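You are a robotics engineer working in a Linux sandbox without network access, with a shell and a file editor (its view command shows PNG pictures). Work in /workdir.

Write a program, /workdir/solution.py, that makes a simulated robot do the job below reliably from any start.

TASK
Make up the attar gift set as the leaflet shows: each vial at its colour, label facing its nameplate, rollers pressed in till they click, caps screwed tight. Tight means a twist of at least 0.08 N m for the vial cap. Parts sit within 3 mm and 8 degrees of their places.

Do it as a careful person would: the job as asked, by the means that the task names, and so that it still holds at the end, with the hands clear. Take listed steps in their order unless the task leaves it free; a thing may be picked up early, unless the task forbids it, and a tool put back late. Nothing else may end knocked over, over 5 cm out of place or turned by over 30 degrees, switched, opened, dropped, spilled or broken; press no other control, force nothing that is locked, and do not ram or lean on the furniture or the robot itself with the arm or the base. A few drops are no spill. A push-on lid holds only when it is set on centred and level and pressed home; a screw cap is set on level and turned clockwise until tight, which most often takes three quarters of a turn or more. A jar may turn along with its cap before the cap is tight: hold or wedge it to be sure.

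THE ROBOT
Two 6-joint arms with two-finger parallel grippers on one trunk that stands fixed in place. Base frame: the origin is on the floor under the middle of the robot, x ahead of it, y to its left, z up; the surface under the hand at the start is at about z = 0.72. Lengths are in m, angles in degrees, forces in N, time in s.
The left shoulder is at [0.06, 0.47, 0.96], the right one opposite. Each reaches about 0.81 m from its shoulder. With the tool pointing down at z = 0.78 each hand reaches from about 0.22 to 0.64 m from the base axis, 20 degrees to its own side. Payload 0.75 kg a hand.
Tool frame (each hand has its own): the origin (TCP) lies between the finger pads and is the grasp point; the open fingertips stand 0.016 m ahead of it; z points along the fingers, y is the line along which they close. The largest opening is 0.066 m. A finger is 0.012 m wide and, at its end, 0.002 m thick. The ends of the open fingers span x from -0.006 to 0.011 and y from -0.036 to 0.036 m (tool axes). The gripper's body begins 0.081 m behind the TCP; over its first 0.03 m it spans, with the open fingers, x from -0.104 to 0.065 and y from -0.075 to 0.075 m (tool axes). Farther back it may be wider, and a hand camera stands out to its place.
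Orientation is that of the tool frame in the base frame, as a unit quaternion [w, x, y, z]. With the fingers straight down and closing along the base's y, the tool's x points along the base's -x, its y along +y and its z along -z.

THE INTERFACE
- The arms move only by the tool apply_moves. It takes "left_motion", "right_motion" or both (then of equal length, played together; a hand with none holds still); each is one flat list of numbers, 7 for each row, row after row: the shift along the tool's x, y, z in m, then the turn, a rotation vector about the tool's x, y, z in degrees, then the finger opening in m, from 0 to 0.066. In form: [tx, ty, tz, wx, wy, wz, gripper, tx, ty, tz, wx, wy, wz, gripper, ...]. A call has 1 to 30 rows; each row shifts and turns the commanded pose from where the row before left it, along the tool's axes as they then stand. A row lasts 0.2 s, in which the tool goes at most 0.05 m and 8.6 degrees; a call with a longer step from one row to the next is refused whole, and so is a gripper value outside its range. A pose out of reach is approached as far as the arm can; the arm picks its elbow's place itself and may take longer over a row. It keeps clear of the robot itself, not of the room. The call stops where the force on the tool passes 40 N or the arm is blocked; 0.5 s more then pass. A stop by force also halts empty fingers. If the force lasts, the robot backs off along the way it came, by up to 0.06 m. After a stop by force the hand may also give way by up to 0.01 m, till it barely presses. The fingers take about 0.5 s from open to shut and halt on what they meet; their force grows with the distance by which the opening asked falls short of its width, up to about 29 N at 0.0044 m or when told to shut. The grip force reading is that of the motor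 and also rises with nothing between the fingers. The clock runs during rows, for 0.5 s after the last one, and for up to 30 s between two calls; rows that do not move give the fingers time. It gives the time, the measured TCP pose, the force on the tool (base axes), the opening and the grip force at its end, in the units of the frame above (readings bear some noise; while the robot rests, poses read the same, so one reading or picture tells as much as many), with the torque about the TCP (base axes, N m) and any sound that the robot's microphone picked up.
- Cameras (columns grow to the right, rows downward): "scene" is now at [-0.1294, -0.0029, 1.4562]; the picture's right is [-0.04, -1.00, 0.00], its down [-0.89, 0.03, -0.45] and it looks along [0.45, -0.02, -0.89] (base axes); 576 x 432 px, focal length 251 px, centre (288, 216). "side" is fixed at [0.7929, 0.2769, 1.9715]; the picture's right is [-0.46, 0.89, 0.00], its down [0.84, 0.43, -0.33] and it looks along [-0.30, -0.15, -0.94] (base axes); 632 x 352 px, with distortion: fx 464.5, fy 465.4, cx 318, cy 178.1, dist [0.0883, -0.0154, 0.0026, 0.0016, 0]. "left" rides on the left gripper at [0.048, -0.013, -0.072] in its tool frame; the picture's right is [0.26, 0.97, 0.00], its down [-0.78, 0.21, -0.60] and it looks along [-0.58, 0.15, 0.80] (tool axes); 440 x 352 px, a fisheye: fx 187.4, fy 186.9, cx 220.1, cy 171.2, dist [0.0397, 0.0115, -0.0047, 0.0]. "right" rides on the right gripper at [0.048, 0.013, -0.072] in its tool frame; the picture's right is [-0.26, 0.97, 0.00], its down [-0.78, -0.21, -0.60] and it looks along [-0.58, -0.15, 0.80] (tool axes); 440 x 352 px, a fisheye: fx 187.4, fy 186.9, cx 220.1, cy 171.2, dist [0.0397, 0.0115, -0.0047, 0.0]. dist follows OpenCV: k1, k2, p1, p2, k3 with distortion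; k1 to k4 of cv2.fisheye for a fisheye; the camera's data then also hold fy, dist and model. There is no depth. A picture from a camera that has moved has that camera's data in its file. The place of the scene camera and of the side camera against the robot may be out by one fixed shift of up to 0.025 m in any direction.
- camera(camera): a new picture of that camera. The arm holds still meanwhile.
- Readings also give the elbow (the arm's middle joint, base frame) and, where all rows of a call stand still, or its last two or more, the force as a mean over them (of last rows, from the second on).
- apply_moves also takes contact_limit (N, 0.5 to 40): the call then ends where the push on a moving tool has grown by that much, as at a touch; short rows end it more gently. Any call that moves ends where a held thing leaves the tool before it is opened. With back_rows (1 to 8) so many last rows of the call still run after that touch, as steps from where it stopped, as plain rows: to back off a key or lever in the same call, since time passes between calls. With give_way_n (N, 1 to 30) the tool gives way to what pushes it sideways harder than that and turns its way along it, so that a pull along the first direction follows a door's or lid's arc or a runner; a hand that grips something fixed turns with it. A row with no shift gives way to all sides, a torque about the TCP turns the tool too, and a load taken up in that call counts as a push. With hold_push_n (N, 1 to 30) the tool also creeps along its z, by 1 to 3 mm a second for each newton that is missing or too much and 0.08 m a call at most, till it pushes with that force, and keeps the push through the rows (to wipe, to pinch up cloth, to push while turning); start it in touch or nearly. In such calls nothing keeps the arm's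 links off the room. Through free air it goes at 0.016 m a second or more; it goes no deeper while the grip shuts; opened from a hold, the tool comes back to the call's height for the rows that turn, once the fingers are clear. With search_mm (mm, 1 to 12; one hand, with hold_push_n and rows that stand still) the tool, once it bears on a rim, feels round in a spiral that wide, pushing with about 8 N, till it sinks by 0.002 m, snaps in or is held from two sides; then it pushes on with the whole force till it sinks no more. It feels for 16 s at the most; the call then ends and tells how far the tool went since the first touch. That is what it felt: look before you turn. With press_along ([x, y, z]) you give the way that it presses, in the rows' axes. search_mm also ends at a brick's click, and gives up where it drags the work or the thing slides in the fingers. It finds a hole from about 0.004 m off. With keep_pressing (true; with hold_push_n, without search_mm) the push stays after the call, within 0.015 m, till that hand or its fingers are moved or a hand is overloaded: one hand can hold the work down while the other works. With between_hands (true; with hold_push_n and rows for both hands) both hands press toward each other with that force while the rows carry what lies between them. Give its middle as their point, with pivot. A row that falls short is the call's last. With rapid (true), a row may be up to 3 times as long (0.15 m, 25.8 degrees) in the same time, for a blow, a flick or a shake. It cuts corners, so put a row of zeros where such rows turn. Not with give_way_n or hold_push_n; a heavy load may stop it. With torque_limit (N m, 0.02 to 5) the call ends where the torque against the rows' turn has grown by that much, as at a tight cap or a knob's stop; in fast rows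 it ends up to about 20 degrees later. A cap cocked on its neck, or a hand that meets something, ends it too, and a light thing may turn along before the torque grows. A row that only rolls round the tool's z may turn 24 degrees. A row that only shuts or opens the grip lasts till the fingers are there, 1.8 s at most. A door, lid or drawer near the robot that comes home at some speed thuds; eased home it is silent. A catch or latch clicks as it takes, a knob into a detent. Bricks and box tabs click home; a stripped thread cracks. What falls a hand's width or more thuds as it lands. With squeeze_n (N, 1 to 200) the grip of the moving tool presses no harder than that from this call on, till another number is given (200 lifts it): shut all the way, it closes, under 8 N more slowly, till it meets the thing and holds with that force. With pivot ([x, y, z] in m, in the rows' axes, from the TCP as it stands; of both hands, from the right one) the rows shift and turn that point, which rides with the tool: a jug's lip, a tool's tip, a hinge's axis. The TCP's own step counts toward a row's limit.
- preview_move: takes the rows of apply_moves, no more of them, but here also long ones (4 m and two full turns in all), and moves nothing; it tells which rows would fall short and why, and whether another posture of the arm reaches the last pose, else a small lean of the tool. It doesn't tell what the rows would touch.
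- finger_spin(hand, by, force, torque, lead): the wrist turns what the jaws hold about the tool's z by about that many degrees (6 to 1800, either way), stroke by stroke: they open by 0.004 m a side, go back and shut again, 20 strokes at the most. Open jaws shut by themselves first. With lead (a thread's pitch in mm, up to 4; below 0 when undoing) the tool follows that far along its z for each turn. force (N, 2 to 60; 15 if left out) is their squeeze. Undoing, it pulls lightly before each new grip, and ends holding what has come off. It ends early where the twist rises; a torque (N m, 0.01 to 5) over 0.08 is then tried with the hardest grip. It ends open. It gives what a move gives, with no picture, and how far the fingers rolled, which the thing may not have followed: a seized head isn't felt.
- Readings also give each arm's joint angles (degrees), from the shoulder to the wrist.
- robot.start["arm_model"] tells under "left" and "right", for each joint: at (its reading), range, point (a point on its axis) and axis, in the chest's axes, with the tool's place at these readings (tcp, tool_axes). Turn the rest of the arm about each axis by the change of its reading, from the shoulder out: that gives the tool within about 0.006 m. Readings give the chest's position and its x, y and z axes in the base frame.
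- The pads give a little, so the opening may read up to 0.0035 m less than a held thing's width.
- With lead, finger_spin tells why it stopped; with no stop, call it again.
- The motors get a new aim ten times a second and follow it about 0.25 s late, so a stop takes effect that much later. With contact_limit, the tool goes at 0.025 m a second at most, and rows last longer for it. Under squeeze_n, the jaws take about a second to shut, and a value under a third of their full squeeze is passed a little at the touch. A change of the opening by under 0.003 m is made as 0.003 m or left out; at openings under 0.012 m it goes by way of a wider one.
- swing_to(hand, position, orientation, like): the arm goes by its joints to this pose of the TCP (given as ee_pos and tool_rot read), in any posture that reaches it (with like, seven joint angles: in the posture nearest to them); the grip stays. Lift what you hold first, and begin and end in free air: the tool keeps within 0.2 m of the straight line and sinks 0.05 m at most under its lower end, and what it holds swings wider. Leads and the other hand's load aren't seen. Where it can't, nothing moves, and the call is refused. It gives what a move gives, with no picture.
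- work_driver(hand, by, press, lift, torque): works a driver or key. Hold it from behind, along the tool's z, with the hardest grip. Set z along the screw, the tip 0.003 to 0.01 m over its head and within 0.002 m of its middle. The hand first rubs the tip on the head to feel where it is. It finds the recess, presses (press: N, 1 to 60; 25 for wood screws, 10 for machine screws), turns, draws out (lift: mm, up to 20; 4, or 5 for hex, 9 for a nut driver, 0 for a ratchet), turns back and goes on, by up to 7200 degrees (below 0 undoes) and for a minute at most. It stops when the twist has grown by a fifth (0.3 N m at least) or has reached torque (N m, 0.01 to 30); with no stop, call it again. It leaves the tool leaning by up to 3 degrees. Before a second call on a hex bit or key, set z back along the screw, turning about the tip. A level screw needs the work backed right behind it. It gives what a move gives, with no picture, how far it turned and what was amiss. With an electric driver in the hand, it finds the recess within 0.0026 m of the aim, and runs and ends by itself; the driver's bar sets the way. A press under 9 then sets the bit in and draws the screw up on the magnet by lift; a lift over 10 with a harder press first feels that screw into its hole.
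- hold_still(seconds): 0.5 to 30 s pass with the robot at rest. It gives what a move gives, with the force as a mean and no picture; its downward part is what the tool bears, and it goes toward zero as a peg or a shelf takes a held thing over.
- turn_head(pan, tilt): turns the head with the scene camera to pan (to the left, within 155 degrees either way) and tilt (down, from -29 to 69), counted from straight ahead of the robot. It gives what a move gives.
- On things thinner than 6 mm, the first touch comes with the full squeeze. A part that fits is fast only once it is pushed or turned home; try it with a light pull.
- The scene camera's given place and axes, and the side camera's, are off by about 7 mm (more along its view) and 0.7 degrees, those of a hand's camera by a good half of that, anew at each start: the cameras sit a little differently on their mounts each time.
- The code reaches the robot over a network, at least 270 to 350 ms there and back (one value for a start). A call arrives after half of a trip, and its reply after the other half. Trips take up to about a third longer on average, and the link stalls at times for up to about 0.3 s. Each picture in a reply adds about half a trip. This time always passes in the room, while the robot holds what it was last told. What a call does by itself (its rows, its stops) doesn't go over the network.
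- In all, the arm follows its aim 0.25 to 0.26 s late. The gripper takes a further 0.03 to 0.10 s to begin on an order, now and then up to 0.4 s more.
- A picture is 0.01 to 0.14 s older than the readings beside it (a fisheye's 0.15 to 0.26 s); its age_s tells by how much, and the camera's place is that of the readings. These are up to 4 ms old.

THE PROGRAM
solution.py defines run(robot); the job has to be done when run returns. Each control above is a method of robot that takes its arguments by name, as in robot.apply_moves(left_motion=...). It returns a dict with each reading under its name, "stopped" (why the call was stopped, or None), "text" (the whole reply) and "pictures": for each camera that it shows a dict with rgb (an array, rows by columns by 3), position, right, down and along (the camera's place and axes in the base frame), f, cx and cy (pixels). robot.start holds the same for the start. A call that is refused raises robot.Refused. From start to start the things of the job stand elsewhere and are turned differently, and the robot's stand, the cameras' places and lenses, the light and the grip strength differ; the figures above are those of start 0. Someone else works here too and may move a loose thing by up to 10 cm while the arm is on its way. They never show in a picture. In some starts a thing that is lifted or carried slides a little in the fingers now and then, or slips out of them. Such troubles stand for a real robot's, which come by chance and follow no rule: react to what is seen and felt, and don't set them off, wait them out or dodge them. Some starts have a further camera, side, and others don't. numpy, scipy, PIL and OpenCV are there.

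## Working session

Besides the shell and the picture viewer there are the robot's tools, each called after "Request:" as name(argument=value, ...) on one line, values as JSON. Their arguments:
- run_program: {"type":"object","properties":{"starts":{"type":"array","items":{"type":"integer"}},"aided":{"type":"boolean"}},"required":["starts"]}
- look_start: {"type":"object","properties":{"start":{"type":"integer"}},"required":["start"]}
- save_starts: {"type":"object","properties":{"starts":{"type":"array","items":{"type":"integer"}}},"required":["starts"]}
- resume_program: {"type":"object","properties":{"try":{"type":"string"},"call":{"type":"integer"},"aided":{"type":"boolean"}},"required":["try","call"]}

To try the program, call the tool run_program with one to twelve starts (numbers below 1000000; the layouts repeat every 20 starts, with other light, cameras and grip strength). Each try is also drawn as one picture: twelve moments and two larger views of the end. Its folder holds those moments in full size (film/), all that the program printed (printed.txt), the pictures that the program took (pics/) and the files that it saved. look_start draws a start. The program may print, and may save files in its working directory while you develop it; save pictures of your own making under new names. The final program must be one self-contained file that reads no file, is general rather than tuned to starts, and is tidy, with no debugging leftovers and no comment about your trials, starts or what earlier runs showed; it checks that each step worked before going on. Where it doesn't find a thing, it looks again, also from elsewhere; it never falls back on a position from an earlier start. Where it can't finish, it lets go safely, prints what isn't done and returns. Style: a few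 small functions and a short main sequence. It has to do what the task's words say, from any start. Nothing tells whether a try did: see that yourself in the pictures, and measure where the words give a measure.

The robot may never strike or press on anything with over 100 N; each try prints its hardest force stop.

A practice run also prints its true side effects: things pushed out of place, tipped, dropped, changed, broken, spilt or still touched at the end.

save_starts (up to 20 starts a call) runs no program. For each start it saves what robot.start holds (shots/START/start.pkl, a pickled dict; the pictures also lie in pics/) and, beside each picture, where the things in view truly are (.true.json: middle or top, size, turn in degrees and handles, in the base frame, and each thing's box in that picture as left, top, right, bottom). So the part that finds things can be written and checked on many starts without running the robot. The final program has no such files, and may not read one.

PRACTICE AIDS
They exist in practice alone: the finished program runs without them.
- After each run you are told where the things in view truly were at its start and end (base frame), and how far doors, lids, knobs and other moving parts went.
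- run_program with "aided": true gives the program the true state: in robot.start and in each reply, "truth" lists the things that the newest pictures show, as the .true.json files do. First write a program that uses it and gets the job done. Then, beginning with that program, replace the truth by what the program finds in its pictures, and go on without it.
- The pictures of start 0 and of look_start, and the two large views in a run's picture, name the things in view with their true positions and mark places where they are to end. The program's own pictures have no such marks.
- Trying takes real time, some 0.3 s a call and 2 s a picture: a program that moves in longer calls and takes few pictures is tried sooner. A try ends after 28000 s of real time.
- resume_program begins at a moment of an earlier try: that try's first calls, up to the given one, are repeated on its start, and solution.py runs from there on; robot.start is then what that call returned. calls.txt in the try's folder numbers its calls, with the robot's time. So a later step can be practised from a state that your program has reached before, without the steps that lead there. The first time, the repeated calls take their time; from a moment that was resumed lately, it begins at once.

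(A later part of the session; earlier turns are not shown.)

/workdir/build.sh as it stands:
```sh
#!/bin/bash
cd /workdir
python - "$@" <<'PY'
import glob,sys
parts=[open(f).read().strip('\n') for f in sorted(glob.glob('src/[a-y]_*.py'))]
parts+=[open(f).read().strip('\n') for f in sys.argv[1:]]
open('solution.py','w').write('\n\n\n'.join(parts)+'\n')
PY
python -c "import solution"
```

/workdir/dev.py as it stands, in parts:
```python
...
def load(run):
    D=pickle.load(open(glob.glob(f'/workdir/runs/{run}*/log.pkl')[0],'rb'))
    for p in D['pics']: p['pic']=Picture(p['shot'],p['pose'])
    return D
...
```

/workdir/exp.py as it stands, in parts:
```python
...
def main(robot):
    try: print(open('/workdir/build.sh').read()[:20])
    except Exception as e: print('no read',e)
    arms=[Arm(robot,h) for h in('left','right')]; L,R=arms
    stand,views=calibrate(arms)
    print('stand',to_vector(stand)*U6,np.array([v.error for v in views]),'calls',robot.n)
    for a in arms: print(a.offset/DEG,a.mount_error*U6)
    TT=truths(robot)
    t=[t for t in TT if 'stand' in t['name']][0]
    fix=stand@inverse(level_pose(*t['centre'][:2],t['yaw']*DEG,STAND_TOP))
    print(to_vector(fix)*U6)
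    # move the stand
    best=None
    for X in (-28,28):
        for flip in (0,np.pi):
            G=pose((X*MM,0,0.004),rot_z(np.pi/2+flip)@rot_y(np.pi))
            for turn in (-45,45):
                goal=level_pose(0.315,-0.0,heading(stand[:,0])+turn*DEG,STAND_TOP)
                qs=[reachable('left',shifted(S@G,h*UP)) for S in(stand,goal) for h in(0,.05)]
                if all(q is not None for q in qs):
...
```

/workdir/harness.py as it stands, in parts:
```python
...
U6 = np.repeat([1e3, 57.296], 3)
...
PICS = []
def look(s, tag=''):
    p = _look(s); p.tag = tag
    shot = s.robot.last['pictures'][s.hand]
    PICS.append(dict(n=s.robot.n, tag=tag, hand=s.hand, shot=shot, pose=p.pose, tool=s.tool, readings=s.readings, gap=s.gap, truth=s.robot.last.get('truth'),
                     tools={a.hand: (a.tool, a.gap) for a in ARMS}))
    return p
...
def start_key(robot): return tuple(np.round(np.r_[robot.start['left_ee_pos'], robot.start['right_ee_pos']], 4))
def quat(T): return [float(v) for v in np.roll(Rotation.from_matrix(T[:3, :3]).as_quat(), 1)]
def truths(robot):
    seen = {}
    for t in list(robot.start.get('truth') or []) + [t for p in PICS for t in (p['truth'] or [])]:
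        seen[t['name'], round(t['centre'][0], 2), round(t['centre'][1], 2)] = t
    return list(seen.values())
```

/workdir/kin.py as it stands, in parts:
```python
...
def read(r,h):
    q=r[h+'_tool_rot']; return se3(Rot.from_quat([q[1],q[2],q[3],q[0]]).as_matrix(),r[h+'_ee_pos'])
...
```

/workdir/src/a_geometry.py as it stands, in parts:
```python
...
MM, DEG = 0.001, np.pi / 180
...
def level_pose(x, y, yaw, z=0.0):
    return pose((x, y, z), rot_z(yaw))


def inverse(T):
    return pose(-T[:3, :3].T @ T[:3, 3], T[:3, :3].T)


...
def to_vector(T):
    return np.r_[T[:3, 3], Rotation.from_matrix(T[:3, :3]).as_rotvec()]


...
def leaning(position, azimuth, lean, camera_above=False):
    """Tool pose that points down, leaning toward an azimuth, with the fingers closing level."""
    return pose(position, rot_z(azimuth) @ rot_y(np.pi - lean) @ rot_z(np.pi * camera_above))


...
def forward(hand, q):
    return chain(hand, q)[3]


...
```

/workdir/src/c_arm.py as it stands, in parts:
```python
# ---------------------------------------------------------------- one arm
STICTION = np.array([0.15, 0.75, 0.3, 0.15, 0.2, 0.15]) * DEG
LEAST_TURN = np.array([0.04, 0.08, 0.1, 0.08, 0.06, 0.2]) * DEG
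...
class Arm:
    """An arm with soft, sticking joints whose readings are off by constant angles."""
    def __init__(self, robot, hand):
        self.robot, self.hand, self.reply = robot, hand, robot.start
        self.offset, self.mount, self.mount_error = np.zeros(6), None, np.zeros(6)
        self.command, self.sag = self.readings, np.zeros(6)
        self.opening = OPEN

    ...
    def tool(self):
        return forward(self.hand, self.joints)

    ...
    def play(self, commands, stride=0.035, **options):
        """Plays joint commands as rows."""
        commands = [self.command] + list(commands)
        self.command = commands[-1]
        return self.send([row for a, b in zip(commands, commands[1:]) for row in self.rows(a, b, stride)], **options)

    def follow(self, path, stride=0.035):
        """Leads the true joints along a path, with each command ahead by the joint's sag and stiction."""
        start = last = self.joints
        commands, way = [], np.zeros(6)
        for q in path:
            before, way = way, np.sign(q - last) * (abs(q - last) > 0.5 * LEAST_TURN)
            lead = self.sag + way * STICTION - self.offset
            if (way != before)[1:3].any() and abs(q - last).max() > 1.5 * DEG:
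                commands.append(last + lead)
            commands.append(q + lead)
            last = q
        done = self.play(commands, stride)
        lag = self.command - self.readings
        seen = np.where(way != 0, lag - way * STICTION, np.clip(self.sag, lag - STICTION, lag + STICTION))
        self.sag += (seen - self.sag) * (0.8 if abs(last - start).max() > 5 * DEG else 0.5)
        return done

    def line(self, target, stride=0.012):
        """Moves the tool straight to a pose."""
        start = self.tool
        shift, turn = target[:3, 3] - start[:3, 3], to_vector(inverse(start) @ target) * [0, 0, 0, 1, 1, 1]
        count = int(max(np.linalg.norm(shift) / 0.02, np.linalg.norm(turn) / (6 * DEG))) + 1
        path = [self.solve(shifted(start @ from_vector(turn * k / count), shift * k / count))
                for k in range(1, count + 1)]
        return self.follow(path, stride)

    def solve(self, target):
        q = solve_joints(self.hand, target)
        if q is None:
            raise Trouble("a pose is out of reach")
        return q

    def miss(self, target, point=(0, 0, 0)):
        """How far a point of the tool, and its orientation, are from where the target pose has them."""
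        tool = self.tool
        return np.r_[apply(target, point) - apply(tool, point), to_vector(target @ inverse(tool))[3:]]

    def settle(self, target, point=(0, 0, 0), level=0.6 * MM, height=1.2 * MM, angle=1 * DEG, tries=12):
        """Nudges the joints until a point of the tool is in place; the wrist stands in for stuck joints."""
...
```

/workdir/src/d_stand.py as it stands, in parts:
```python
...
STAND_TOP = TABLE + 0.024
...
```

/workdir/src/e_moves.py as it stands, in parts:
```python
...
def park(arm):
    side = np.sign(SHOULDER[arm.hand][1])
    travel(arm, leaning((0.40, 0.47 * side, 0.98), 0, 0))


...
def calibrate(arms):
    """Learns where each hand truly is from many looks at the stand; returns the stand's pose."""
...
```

View /workdir/v/a.png

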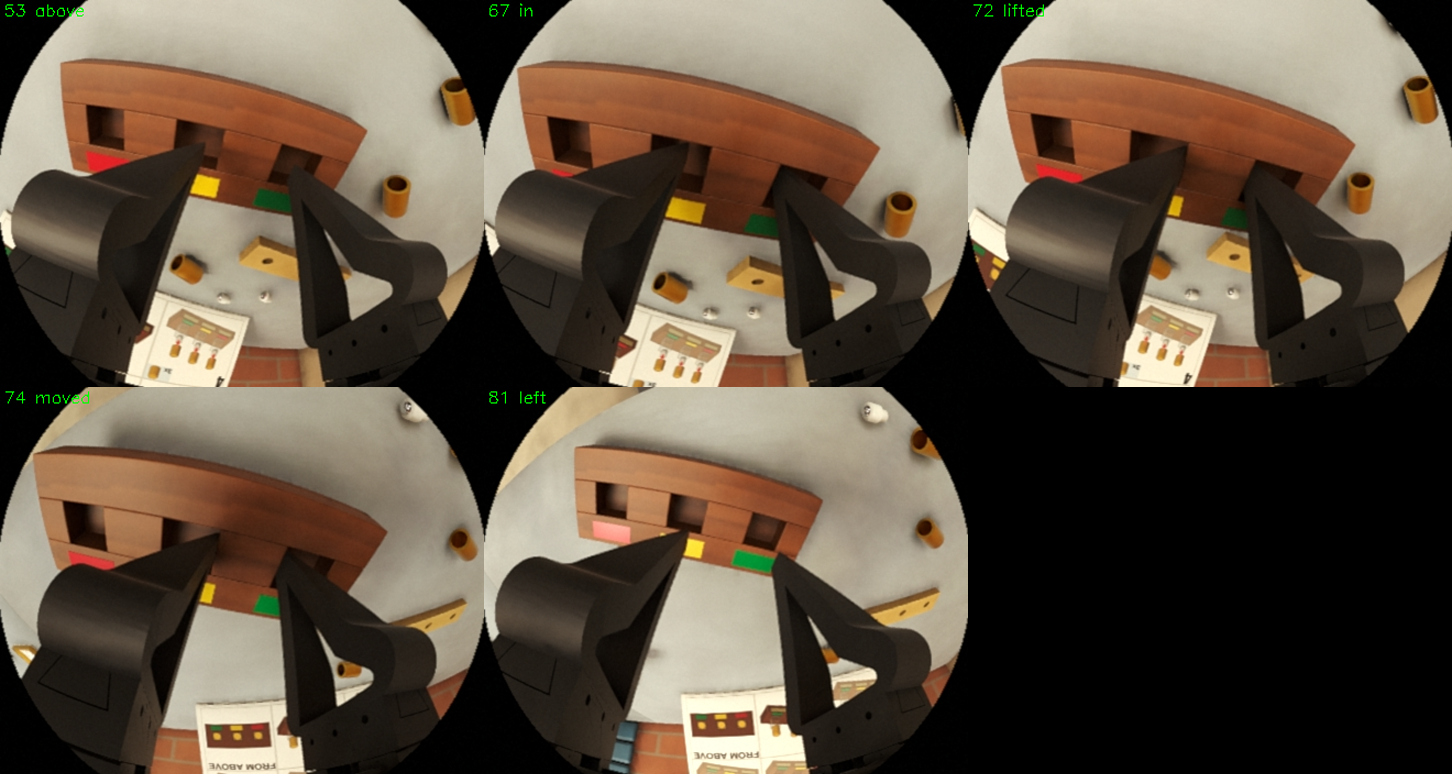

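```bash
cd /workdir && python - <<'EOF'
s=open('src/c_arm.py').read()
s=s.replace("self.command, self.sag = self.readings, np.zeros(6)","self.command, self.sag, self.stiction = self.readings, np.zeros(6), STICTION.copy()")
s=s.replace("lead = self.sag + way * STICTION - self.offset","lead = self.sag + way * self.stiction - self.offset")
i=s.index("        lag = self.command - self.readings");j=s.index("    def line(")
s=s[:i]+'''        self.learn(way, self.joints - start)
        return done

    def learn(self, way, moved):
        """Updates each joint's sag and stiction from how far it trails its command."""
        trail = self.command - self.readings - self.sag
        surplus = trail - np.where(way != 0, way * self.stiction, np.clip(trail, -self.stiction, self.stiction))
        if abs(moved).max() > 5 * DEG:
            self.sag += 0.8 * surplus
            return
        stuck = (way != 0) & (abs(moved) < 0.06 * DEG)
        surplus = (surplus + stuck * way * 0.1 * self.stiction) * TRUST
        self.sag += surplus * (1 - WIDENING)
        self.stiction = np.clip(self.stiction + way * surplus * WIDENING, 0.7 * STICTION, 1.5 * STICTION)

'''+s[j:]
s=s.replace("STICTION = np.array([0.15, 0.75, 0.3, 0.15, 0.2, 0.15]) * DEG","STICTION = np.array([0.15, 0.85, 0.3, 0.15, 0.2, 0.15]) * DEG\nTRUST, WIDENING = np.array([0.6, 0.9, 0.6, 0.5, 0.4, 0.5]), np.array([0.2, 0.35, 0.3, 0.1, 0.1, 0.1])")
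open('src/c_arm.py','w').write(s)
s=open('harness.py').read()
s+='''def calibrated(robot, arms):
    import os
    name = '/workdir/cal/%s.pkl' % '_'.join('%.4f' % v for v in start_key(robot))
    if os.path.exists(name):
        stand, cal, TT = pickle.load(open(name, 'rb'))
        for a in arms: a.offset, a.mount, a.mount_error = cal[a.hand]
        for a in arms[::-1]: park(a)
    else:
        stand, views = calibrate(arms); TT = truths(robot)
        print(np.array([v.error for v in views]))
        pickle.dump((stand, {a.hand: (a.offset, a.mount, a.mount_error) for a in arms}, TT), open('cal_' + os.path.basename(name), 'wb'))
    print('stand', to_vector(stand) * U6, 'calls', robot.n)
    for a in arms: print(a.offset / DEG, a.mount_error * U6)
    t = [t for t in TT if 'stand' in t['name']][0]
    return stand, TT, stand @ inverse(level_pose(*t['centre'][:2], t['yaw'] * DEG, STAND_TOP))
def st(arm,tag,target=None):
    r=arm.reply;h=arm.hand
    print(tag,'n',arm.robot.n,'t',r['t'],'p',arm.tool[:3,3]*1e3,'miss',None if target is None else arm.miss(target)*U6,'gap',arm.gap,'gf',r[h+'_finger_force'],'F',r[h+'_contact_force'],'M',r[h+'_wrist_torque'],'lag',(arm.command-arm.readings)/DEG,'sag',arm.sag/DEG)
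def resync(arm): arm.command=arm.readings+arm.sag
def truth_now(arm,name,near=None,tag=''):
    arm.look(tag); c=[t for t in PICS[-1]['truth'] if name in t['name']]
    if near is not None: c.sort(key=lambda t:np.linalg.norm(np.array(t['centre'][:2])-near[:2]))
    print('   truth',tag,c[:1] and (c[0]['name'],c[0]['centre'],c[0]['yaw'],c[0]['tilt'],c[0]['foot_top_z']))
    return c[0] if c else None
def goto(arm,T,tag,**k):
    arm.line(T);n=arm.robot.n;ok=arm.settle(T,**k);st(arm,tag+' %s/%d'%(ok,arm.robot.n-n),T)
def layout_of(robot):
    for s in range(20):
        if start_key(robot)==tuple(np.round(np.r_[[(st:=pickle.load(open('/workdir/shots/%d/start.pkl'%s,'rb')))['left_ee_pos'],st['right_ee_pos']]].ravel(),4)): return s
'''
open('harness.py','w').write(s)
s=open('build.sh').read()
s=s.replace('cd /workdir\n','cd /workdir\nmkdir -p cal; for f in runs/*/cal_*.pkl; do [ -e "$f" ] && cp -n "$f" "cal/${f##*/cal_}"; done\n')
open('build.sh','w').write(s)
s=open('exp.py').read()
i=s.index("    # move the stand")
s='''def noise(robot):
    a=Arm(robot,'left');park(Arm(robot,'right'))
    T=leaning((.36,.06,.86),-50*DEG,0);q=a.solve(T);a.play([q])
    d=np.array([2,-3,2,2,2,2])*DEG
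    def rep(name,f):
        out=[]
        for k in range(8):
            e=d*0 if name.endswith('same') else np.random.default_rng(k).normal(size=6)*.3*DEG
            f(q+e);out.append((q+e-a.readings)/DEG)
        print(name,'mean',np.mean(out,0),'sd',np.std(out,0));print(np.array(out))
    def rows(q): a.play([q-d]);a.play([q])
    def fine(q): a.play([q-d]);a.play([q-.5*d,q-.25*d,q-.12*d,q-.06*d,q-.03*d,q-.01*d,q])
    def still(q): a.play([q-d]);a.play([q,q,q,q])
    def shake(q): a.play([q-d*.6,q+d*.45,q-d*.3,q+d*.2,q-d*.1,q+d*.05,q])
    def swing(q):
        for p in (q-d,q):
            T=forward('left',p);a.reply=robot.swing_to(hand='left',position=[float(v) for v in T[:3,3]],orientation=quat(T));a.command=p
    rep('rows same',rows);rep('rows',rows);rep('fine',fine);rep('still',still);rep('shake',shake);rep('swing',swing)
def main(robot):
    if layout_of(robot)==7: return noise(robot)
    arms=[Arm(robot,h) for h in('left','right')]; L,R=arms
    stand,TT,fix=calibrated(robot,arms)
'''+s[i:].replace("L,fix,","L,").replace("R,fix,","R,").replace("(0.17,)","(0.19,0.21)")
open('exp.py','w').write(s)
EOF
./build.sh harness.py exp.py
```

```text
(no output)
```

Request:
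run_program(starts=[4,14,7], aided=true)

```text
start 4: the program ran to its end; ended at 315 s after 165 calls; force stops 0; side effects: none; picture: runs/008_start4/film.png
truly, at the start (base frame, m): attar gift stand middle [0.418, 0.071, 0.732], turned 106.0 degrees; rose attar vial middle [0.495, -0.154, 0.75], turned -127.0 degrees; jasmine attar vial middle [0.521, -0.228, 0.75], turned -134.0 degrees; khus attar vial middle [0.426, -0.205, 0.75], turned -69.0 degrees; roller plug middle [0.613, 0.187, 0.727], turned 75.0 degrees; vial cap middle [0.56, 0.116, 0.731], turned -116.0 degrees; roller plug middle [0.579, 0.233, 0.727], turned 65.0 degrees; vial cap middle [0.288, 0.205, 0.731], turned -103.0 degrees; roller plug middle [0.266, 0.145, 0.727], turned 78.0 degrees; vial cap middle [0.379, 0.225, 0.731], turned -125.0 degrees
truly, at the end (base frame, m): attar gift stand middle [0.316, 0.01, 0.732], turned 65.0 degrees; rose attar vial middle [0.292, -0.041, 0.758], turned 65.0 degrees; jasmine attar vial middle [0.322, 0.023, 0.758], turned 65.0 degrees; khus attar vial middle [0.34, 0.061, 0.758], turned 65.0 degrees; vial cap middle [0.56, 0.116, 0.731], turned -116.0 degrees; vial cap middle [0.288, 0.205, 0.731], turned -103.0 degrees; roller plug middle [0.266, 0.145, 0.727], turned 78.0 degrees; vial cap middle [0.379, 0.225, 0.731], turned -125.0 degrees; new dial middle [0.49, -0.49, 0.727], turned -90.0 degrees; knurled dome nut middle [0.42, -0.74, 0.784], turned -90.0 degrees; minute hand middle [0.439, -0.74, 0.774], turned -90.0 degrees; hour hand middle [0.432, -0.74, 0.765], turned -90.0 degrees; knurled ring nut middle [0.42, -0.74, 0.757], turned -90.0 degrees; stained dial middle [0.42, -0.74, 0.757], turned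 -90.0 degrees; onyx clock case middle [0.414, -0.74, 0.752], turned -90.0 degrees
60.0, 3, [0.744, 0.805])
released n 161 t 306.4 p [307.48   9.39 786.42] miss None gap 0.0398 gf 0.1 F [-1.3, -2.0, 1.5] M [-0.17, 0.02, 0.01] lag [-1.08 -1.08 -0.55 -0.31  0.42  0.56] sag [-0.28 -0.55 -0.58  0.18  0.42  0.25]
up n 162 t 308.8 p [297.92   9.11 825.98] miss None gap 0.0398 gf 0.0 F [-0.8, 0.8, -4.6] M [0.14, -0.11, 0.03] lag [-1.06 -2.61 -1.41 -0.15  0.67  1.19] sag [-0.8  -1.22 -0.98  0.04  0.42  0.88]
   truth left vial ('jasmine attar vial', [0.322, 0.023, 0.758], 65.0, 66, [0.735, 0.781])
   truth left vial ('attar gift stand', [0.316, 0.01, 0.732], 65.0, 0, [0.72, 0.744])

start 14: the program ran to its end; ended at 284 s after 154 calls; force stops 0; side effects: none; picture: runs/008_start14/film.png
truly, at the start (base frame, m): attar gift stand middle [0.387, 0.004, 0.732], turned 127.0 degrees; rose attar vial middle [0.469, -0.292, 0.75], turned 138.0 degrees; jasmine attar vial middle [0.343, -0.163, 0.75], turned -25.0 degrees; khus attar vial middle [0.35, -0.258, 0.75], turned 105.0 degrees; roller plug middle [0.303, 0.159, 0.727], turned 158.0 degrees; vial cap middle [0.431, 0.14, 0.731], turned -178.0 degrees; roller plug middle [0.629, 0.086, 0.727], turned 4.0 degrees; vial cap middle [0.365, 0.173, 0.731], turned 11.0 degrees; roller plug middle [0.552, 0.26, 0.727], turned 147.0 degrees; vial cap middle [0.326, 0.232, 0.731], turned -71.0 degrees
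truly, at the end (base frame, m): attar gift stand middle [0.321, -0.001, 0.732], turned 81.0 degrees; rose attar vial middle [0.31, -0.075, 0.756], turned -78.0 degrees; jasmine attar vial middle [0.322, 0.0, 0.758], turned 81.0 degrees; khus attar vial middle [0.33, 0.055, 0.758], turned 81.0 degrees; roller plug middle [0.303, 0.159, 0.727], turned 158.0 degrees; vial cap middle [0.431, 0.14, 0.731], turned -178.0 degrees; roller plug middle [0.629, 0.086, 0.727], turned 4.0 degrees; vial cap middle [0.365, 0.173, 0.731], turned 11.0 degrees; roller plug middle [0.552, 0.26, 0.727], turned 147.0 degrees; vial cap middle [0.326, 0.232, 0.731], turned -71.0 degrees; new dial middle [0.49, -0.49, 0.727], turned -90.0 degrees; knurled dome nut middle [0.42, -0.74, 0.784], turned -90.0 degrees; minute hand middle [0.44, -0.74, 0.774], turned -90.0 degrees; hour hand middle [0.432, -0.74, 0.765], turned -90.0 degrees; knurled ring nut middle [0.42, -0.74, 0.757], turned -90.0 degrees; stained dial middle [0.42, -0.74, 0.757], turned -90.0 degrees
.758], 81.0, 1, [0.728, 0.789])
released n 150 t 275.7 p [319.66   1.09 773.7 ] miss None gap 0.04 gf 0.1 F [2.8, 4.8, -0.4] M [-0.2, 0.06, 0.04] lag [ 0.   -0.58 -0.29  0.22  0.17 -0.04] sag [-0.   -0.57 -0.05  0.21 -0.1  -0.05]
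up n 151 t 278.1 p [318.96  -0.3  819.65] miss None gap 0.04 gf 0.1 F [1.2, 0.8, -4.5] M [0.13, -0.04, -0.04] lag [-0.   -1.74 -0.63  0.22  0.24 -0.02] sag [-0.   -0.83 -0.22  0.21 -0.01 -0.05]
   truth left vial ('jasmine attar vial', [0.322, 0.0, 0.758], 81.0, 0, [0.728, 0.788])
   truth left vial ('attar gift stand', [0.321, -0.001, 0.732], 81.0, 0, [0.72, 0.744])

start 7: the program ran to its end; ended at 126 s after 90 calls; force stops 0; side effects: none; picture: runs/008_start7/film.png
truly, at the start (base frame, m): attar gift stand middle [0.403, -0.008, 0.732], turned -180.0 degrees; rose attar vial middle [0.477, -0.293, 0.75], turned 173.0 degrees; jasmine attar vial middle [0.384, -0.173, 0.75], turned -121.0 degrees; khus attar vial middle [0.26, -0.127, 0.75], turned -56.0 degrees; roller plug middle [0.517, 0.098, 0.727], turned 145.0 degrees; vial cap middle [0.321, 0.139, 0.731], turned 136.0 degrees; roller plug middle [0.602, 0.213, 0.727], turned -107.0 degrees; vial cap middle [0.357, 0.078, 0.731], turned -29.0 degrees; roller plug middle [0.282, -0.001, 0.727], turned -122.0 degrees; vial cap middle [0.342, 0.284, 0.731], turned -42.0 degrees
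truly, at the end (base frame, m): attar gift stand middle [0.403, -0.008, 0.732], turned -180.0 degrees; rose attar vial middle [0.477, -0.293, 0.75], turned 173.0 degrees; jasmine attar vial middle [0.384, -0.173, 0.75], turned -121.0 degrees; khus attar vial middle [0.26, -0.127, 0.75], turned -56.0 degrees; roller plug middle [0.517, 0.098, 0.727], turned 145.0 degrees; vial cap middle [0.321, 0.139, 0.731], turned 136.0 degrees; roller plug middle [0.602, 0.213, 0.727], turned -107.0 degrees; vial cap middle [0.357, 0.078, 0.731], turned -29.0 degrees; roller plug middle [0.282, -0.001, 0.727], turned -122.0 degrees; vial cap middle [0.342, 0.284, 0.731], turned -42.0 degrees; new dial middle [0.49, -0.49, 0.727], turned -90.0 degrees; knurled dome nut middle [0.42, -0.74, 0.784], turned -90.0 degrees; minute hand middle [0.439, -0.74, 0.774], turned -90.0 degrees; hour hand middle [0.432, -0.74, 0.765], turned -90.0 degrees; knurled ring nut middle [0.42, -0.74, 0.757], turned -90.0 degrees; stained dial middle [0.42, -0.74, 0.757], turned -90.0 degrees
-0.15]
 [-0.15 -1.    0.44 -0.09 -0.29  0.13]
 [-0.12 -0.71  0.17 -0.11 -0.18  0.1 ]
 [-0.05 -0.97  0.29 -0.07 -0.35  0.04]
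 [-0.17 -0.61  0.32 -0.12 -0.09  0.  ]
 [ 0.01 -1.06  0.29 -0.26 -0.23  0.3 ]]
swing mean [-0.04 -2.22  0.18  0.13  0.16  0.13] sd [0.05 0.09 0.16 0.13 0.13 0.13]
[[-0.05 -2.29  0.32  0.15 -0.    0.11]
 [-0.02 -2.3   0.29  0.11  0.09  0.23]
 [ 0.05 -2.3   0.34 -0.12  0.04  0.35]
 [-0.01 -2.13  0.03  0.13  0.3   0.13]
 [-0.11 -2.29  0.31  0.19  0.04  0.09]
 [-0.04 -2.16  0.03  0.03  0.38  0.23]
 [-0.07 -2.23  0.19  0.26  0.11 -0.  ]
 [-0.12 -2.06 -0.1   0.33  0.28 -0.1 ]]
```

```bash
cd /workdir && ls && wc -l src/* harness.py exp.py dev.py && cat src/a_geometry.py src/b_camera.py
```

```text
ba.py
build.sh
cal
cam.py
dev.py
devarm.py
err.py
exp.py
fits.pkl
fitstand.py
geo.py
harness.py
kin.py
layouts.py
mont.py
pics
runs
sheet.py
shots
show_truth.py
solution.py
src
start0
t1.py
t2.py
t3.py
t4.py
t5.py
t6.py
t7.py
tags.py
v
  125 src/a_geometry.py
  168 src/b_camera.py
  137 src/c_arm.py
  103 src/d_stand.py
  139 src/e_moves.py
   74 harness.py
   76 exp.py
   66 dev.py
  888 total
"""Makes up the attar gift set: vials into the stand, rollers into the vials, caps screwed on."""
import itertools
from dataclasses import dataclass

import cv2
import numpy as np
from scipy.optimize import least_squares
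from scipy.spatial.transform import Rotation

# ---------------------------------------------------------------- geometry and kinematics
MM, DEG = 0.001, np.pi / 180
UP = np.array([0.0, 0.0, 1.0])
TABLE = 0.72
SHOULDER = {"left": np.array([0.06, 0.47, 0.96]), "right": np.array([0.06, -0.47, 0.96])}
UPPER_ARM, ARM_BEND, FOREARM, HAND = np.hypot(0.3, 0.06), np.arctan2(0.06, 0.3), 0.3, 0.1997
JOINT_MIN = np.array([-120, -95, 30, -165, 13, -169]) * DEG
JOINT_MAX = np.array([120, 65, 170, 165, 120, 169]) * DEG


def rot_y(a):
    return np.array([[np.cos(a), 0, np.sin(a)], [0, 1, 0], [-np.sin(a), 0, np.cos(a)]])


def rot_z(a):
    return np.array([[np.cos(a), -np.sin(a), 0], [np.sin(a), np.cos(a), 0], [0, 0, 1]])


def pose(position=(0, 0, 0), rotation=np.eye(3)):
    result = np.eye(4)
    result[:3, :3], result[:3, 3] = rotation, position
    return result


def level_pose(x, y, yaw, z=0.0):
    return pose((x, y, z), rot_z(yaw))


def inverse(T):
    return pose(-T[:3, :3].T @ T[:3, 3], T[:3, :3].T)


def apply(T, points):
    return np.asarray(points) @ T[:3, :3].T + T[:3, 3]


def shifted(T, shift):
    return pose(T[:3, 3] + shift, T[:3, :3])


def from_vector(v):
    """Pose from a shift and a rotation vector."""
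    return pose(v[:3], cv2.Rodrigues(np.array(v[3:6], float))[0])


def to_vector(T):
    return np.r_[T[:3, 3], Rotation.from_matrix(T[:3, :3]).as_rotvec()]


def unit(v):
    return v / np.maximum(np.linalg.norm(v, axis=-1, keepdims=True), 1e-12)


def wrap(angle, period=2 * np.pi):
    return (angle + period / 2) % period - period / 2


def heading(v):
    return np.arctan2(v[1], v[0])


def leaning(position, azimuth, lean, camera_above=False):
    """Tool pose that points down, leaning toward an azimuth, with the fingers closing level."""
    return pose(position, rot_z(azimuth) @ rot_y(np.pi - lean) @ rot_z(np.pi * camera_above))


def chain(hand, q):
    """The elbow, the wrist, the joint axes and the tool pose at joint angles q."""
    turret = rot_z(q[0])
    elbow = SHOULDER[hand] + UPPER_ARM * (turret @ rot_y(q[1] + ARM_BEND))[:, 2]
    forearm = turret @ rot_y(q[1] + q[2]) @ rot_z(q[3])
    wrist = elbow + FOREARM * forearm[:, 2]
    tool = forearm @ rot_y(q[4]) @ rot_z(q[5])
    axes = np.array([UP, turret[:, 1], turret[:, 1], forearm[:, 2], forearm[:, 1], tool[:, 2]])
    return elbow, wrist, axes, pose(wrist + HAND * tool[:, 2], tool)


def forward(hand, q):
    return chain(hand, q)[3]


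def jacobian(hand, q):
    elbow, wrist, axes, tool = chain(hand, q)
    origins = np.array([SHOULDER[hand], SHOULDER[hand], elbow, wrist, wrist, wrist])
    return np.hstack([np.cross(axes, tool[:3, 3] - origins), axes]).T


def solve_joints(hand, T):
    """Joint angles for a tool pose, or None where it is out of reach."""
    wrist = T[:3, 3] - HAND * T[:3, 2] - SHOULDER[hand]
    cosine = (wrist @ wrist - UPPER_ARM ** 2 - FOREARM ** 2) / (2 * UPPER_ARM * FOREARM)
    if abs(cosine) > 1:
        return None
    bend = np.arccos(cosine)
    lift = (np.arctan2(np.hypot(wrist[0], wrist[1]), wrist[2])
            - np.arctan2(FOREARM * np.sin(bend), UPPER_ARM + FOREARM * cosine))
    W = (rot_z(heading(wrist)) @ rot_y(lift + bend)).T @ T[:3, :3]
    return np.array([heading(wrist), lift - ARM_BEND, bend + ARM_BEND, np.arctan2(W[1, 2], W[0, 2]),
                     np.arccos(np.clip(W[2, 2], -1, 1)), np.arctan2(W[2, 1], -W[2, 0])])


def read_pose(reply, hand):
    rotation = Rotation.from_quat(np.roll(reply[hand + "_tool_rot"], -1))
    return pose(reply[hand + "_ee_pos"], rotation.as_matrix())


def read_joints(reply, hand):
    """The joint readings, with their rounding made up from the finer reading of the tool's pose."""
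    q = np.delete(reply[hand + "_joint angles"], 2) * DEG
    if hand == "left":
        q *= [-1, 1, 1, -1, 1, -1]
    read, model = read_pose(reply, hand), forward(hand, q)
    gap = np.r_[read[:3, 3] - model[:3, 3], to_vector(read @ inverse(model))[3:]]
    J, noise = jacobian(hand, q), np.diag(np.repeat([0.1 * MM, 0.1 * DEG], 3) ** 2)
    return q + J.T @ np.linalg.solve(J @ J.T + noise / (0.035 * DEG) ** 2, gap)


# ---------------------------------------------------------------- pictures and outline fitting
class Picture:
    """A hand camera's picture in linear light, scaled so that the table top reads (1, 1, 1)."""

    def __init__(self, shot, camera_pose):
        self.pose = camera_pose
        self.focal = np.array([shot["f"], shot["fy"]])
        self.centre = np.array([shot["cx"], shot["cy"]])
        self.lens = np.r_[shot["dist"][::-1], 1.0]
        light = (shot["rgb"].astype(np.float32) / 255) ** 2.2
        grid = np.mgrid[0.26:0.6:0.008, -0.36:0.44:0.008, TABLE:TABLE + 1:2].reshape(3, -1).T
        seen = self.sample(light, grid)
        seen = seen[(seen.min(1) > 0.06) & (seen.min(1) > 0.4 * seen.max(1))]
        self.light = light / (np.median(seen, 0) if len(seen) > 30 else np.float32(0.45))
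        smooth = cv2.GaussianBlur(self.light, (0, 0), 1)
        black = (smooth.max(2) < 0.3) & (smooth.max(2) < 1.7 * smooth.min(2) + 0.012)
        _, label, stats, _ = cv2.connectedComponentsWithStats(black.astype(np.uint8))
        robot = (stats[:, cv2.CC_STAT_AREA] > 2000)[label] & black
        self.free = 1 - cv2.dilate(robot.astype(np.uint8), np.ones((5, 5))).astype(np.float32)

    @property
    def eye(self):
        return self.pose[:3, 3]

    def pixels(self, points):
        local = apply(inverse(self.pose), points)
        radius = np.maximum(np.hypot(local[..., 0], local[..., 1]), 1e-9)
        angle = np.arctan2(radius, local[..., 2])
        scale = angle * np.polyval(self.lens, np.minimum(angle, 1.5) ** 2) / radius
        return local[..., :2] * scale[..., None] * self.focal + self.centre

    def rays(self, pixels):
        flat = (np.asarray(pixels, float) - self.centre) / self.focal
        angle = bent = np.maximum(np.linalg.norm(flat, axis=-1, keepdims=True), 1e-9)
        for _ in range(6):
            angle = bent / np.polyval(self.lens, angle ** 2)
        return np.concatenate([flat * np.sin(angle) / bent, np.cos(angle)], -1) @ self.pose[:3, :3].T

    def on_level(self, pixels, height):
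        rays = self.rays(pixels)
        return self.eye + rays * ((height - self.eye[2]) / np.minimum(rays[..., 2:], -1e-3))

    def sample(self, image, points):
        return lookup(image, self.pixels(points))


def lookup(image, pixels, how=cv2.INTER_LINEAR):
    """Values of an image at any array of pixel positions; zero outside it."""
    flat = pixels.reshape(-1, 2).astype(np.float32)
    padded = np.pad(flat, ((0, -len(flat) % 512 + 512), (0, 0))).reshape(-1, 512, 2)
    values = cv2.remap(image, padded, None, how).reshape((-1,) + image.shape[2:])
    return values[:len(flat)].reshape(pixels.shape[:-1] + image.shape[2:])


def box(x, y, z):
    """Corners of a box whose ranges are given in mm."""
    return np.array([[a, b, c] for a in x for b in y for c in z]) * MM


def lathe(*rings):
    """Points on circles about z, each given as (radius, z) in mm."""
    a = np.linspace(0, 2 * np.pi, 36, endpoint=False)
    return np.vstack([np.c_[r * np.cos(a), r * np.sin(a), np.full(36, z)] for r, z in rings]) * MM


def silhouette(corners, eye):
    """Those corners of a convex body that make its outline from the eye, clockwise as seen."""
    along = unit(corners.mean(0) - eye)
    right = unit(np.cross(along, np.eye(3)[np.argmin(abs(along))]))
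    rays = corners - eye
    flat = np.c_[rays @ right, rays @ np.cross(along, right)] / np.maximum(rays @ along, 1e-3)[:, None]
    return corners[cv2.convexHull((flat * 1000).astype(np.float32), returnPoints=False)[:, 0]]


def covered(points, corners, eye, margin=0.0):
    """Which points lie within a convex body's outline, widened by an angle."""
    ring = silhouette(corners, eye) - eye
    inward = unit(np.cross(ring, np.roll(ring, -1, 0)))
    return (unit(points - eye) @ inward.T).min(-1) > -margin


def outline(corners, eye, spacing=0.011):
    """Points and directions along a convex body's outline, about two pixels apart."""
    ring = silhouette(corners, eye)
    step = np.roll(ring, -1, 0) - ring
    length = np.linalg.norm(unit(ring + step - eye) - unit(ring - eye), axis=1)
    ends = np.cumsum(length)
    at = np.linspace(0, ends[-1], max(int(ends[-1] / spacing), 8), endpoint=False) + 0.1 * spacing
    side = np.minimum(np.searchsorted(ends, at), len(ring) - 1)
    share = 1 - (ends[side] - at) / np.maximum(length[side], 1e-9)
    return ring[side] + share[:, None] * step[side], unit(step[side])


def model_edges(pieces, eye, blockers=()):
    """Visible outline points of a model: (corners, colour step going out, solid) for each piece."""
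    rows = []
    for corners, step, solid in pieces:
        points, along = outline(corners, eye)
        keep = np.ones(len(points), bool)
        for other in [p[0] for p in pieces if solid and p[2] and p[0] is not corners] + list(blockers):
            keep &= ~covered(points, other, eye, 0.004)
        rows.append(np.c_[points, along, np.tile(step, (len(points), 1))][keep])
    return np.split(np.vstack(rows), 3, axis=1)


def find_edges(picture, points, along, step, reach):
    """For each model point: the nearest fitting edge, its normal, whether found, whether in view."""
    at = picture.pixels(points)
    tangent = unit(picture.pixels(points + 1e-4 * along) - at)
    normal = np.c_[tangent[:, 1], -tangent[:, 0]]
    offsets = np.arange(-reach - 1, reach + 1.01, 0.25)
    line = at[:, None] + offsets[:, None] * normal[:, None]
    profile = sum(lookup(picture.light, line + k * tangent[:, None], cv2.INTER_CUBIC) for k in (-1, 0, 1)) / 3
    change, offsets = profile[:, 6:] - profile[:, :-6], offsets[3:-3]
    signed = (change * unit(step)[:, None]).sum(2)
    slope = np.where(step.any(1)[:, None], signed, np.linalg.norm(change, axis=2))
    contrast = slope / (profile[:, 3:-3].mean(2) + 0.15)
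    free = lookup(picture.free, line)[:, 3:-3] > 0.99
    best = np.argmax(np.minimum(contrast, 0.5 + 0.3 * contrast) * free * np.exp(-0.5 * (offsets / reach) ** 2), 1)
    row = np.arange(len(at))
    for _ in range(4):
        best = np.clip(best, 1, len(offsets) - 2)
        best = best + np.argmax([slope[row, best + k] for k in (-1, 0, 1)], 0) - 1
    best = np.clip(best, 1, len(offsets) - 2)
    before, peak, after = (slope[row, best + k] for k in (-1, 0, 1))
    offset = offsets[best] + 0.125 * (before - after) / np.minimum(before - 2 * peak + after, -1e-9)
    in_view = free[:, len(offsets) // 2]
    found = in_view & free[row, best] & (peak >= np.maximum(before, after)) & (contrast[row, best] > 0.07)
    return at + offset[:, None] * normal, normal, found, in_view


@dataclass
class Fit:
    pose: np.ndarray
    score: float
    count: int
    information: np.ndarray


def fit_outline(pictures, pieces, start, sigma, reaches=(6, 4, 3, 2, 2), blockers=()):
    """Moves a model until its outline lies on the pictures' edges.

    sigma is how far the start may be off, in mm and degrees along the model's axes.
    """
    prior = np.diag(1 / (np.array(sigma) * np.repeat([MM, DEG], 3)) ** 2)
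    T, information, misses, visible = start, prior, np.zeros(0), 0
    for reach in reaches:
        slopes, misses, visible = [], [], 0
        for picture in pictures:
            local = inverse(T)
            points, along, step = model_edges(pieces, apply(local, picture.eye), [apply(local, b) for b in blockers])
            edge, normal, found, in_view = find_edges(picture, apply(T, points), along @ T[:3, :3].T, step, reach)
            moved = [picture.pixels(apply(T @ from_vector(v), points)) for v in np.eye(7, 6) * 1e-5]
            gaps = np.array([((edge - m) * normal).sum(1)[found] for m in moved]).T
            slopes.append((gaps[:, 6:] - gaps[:, :6]) / 1e-5)
            misses.append(gaps[:, 6])
            visible += in_view.sum()
        slopes, misses, change = np.vstack(slopes), np.concatenate(misses), np.zeros(6)
        drift = to_vector(inverse(start) @ T)
        for scale in reach * np.array([1, 0.5, 0.3, 0.2, 0.2]):
            weight = 1 / (1 + ((misses - slopes @ change) / scale) ** 2) / (0.3 * reach) ** 2
            information = slopes.T @ (weight[:, None] * slopes)
            change = np.linalg.solve(information + prior, slopes.T @ (weight * misses) - prior @ drift)
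        T, misses = T @ from_vector(change), misses - slopes @ change
    count = int((abs(misses) < 0.7).sum())
    return Fit(T, count / max(visible, 1), count, information)
```

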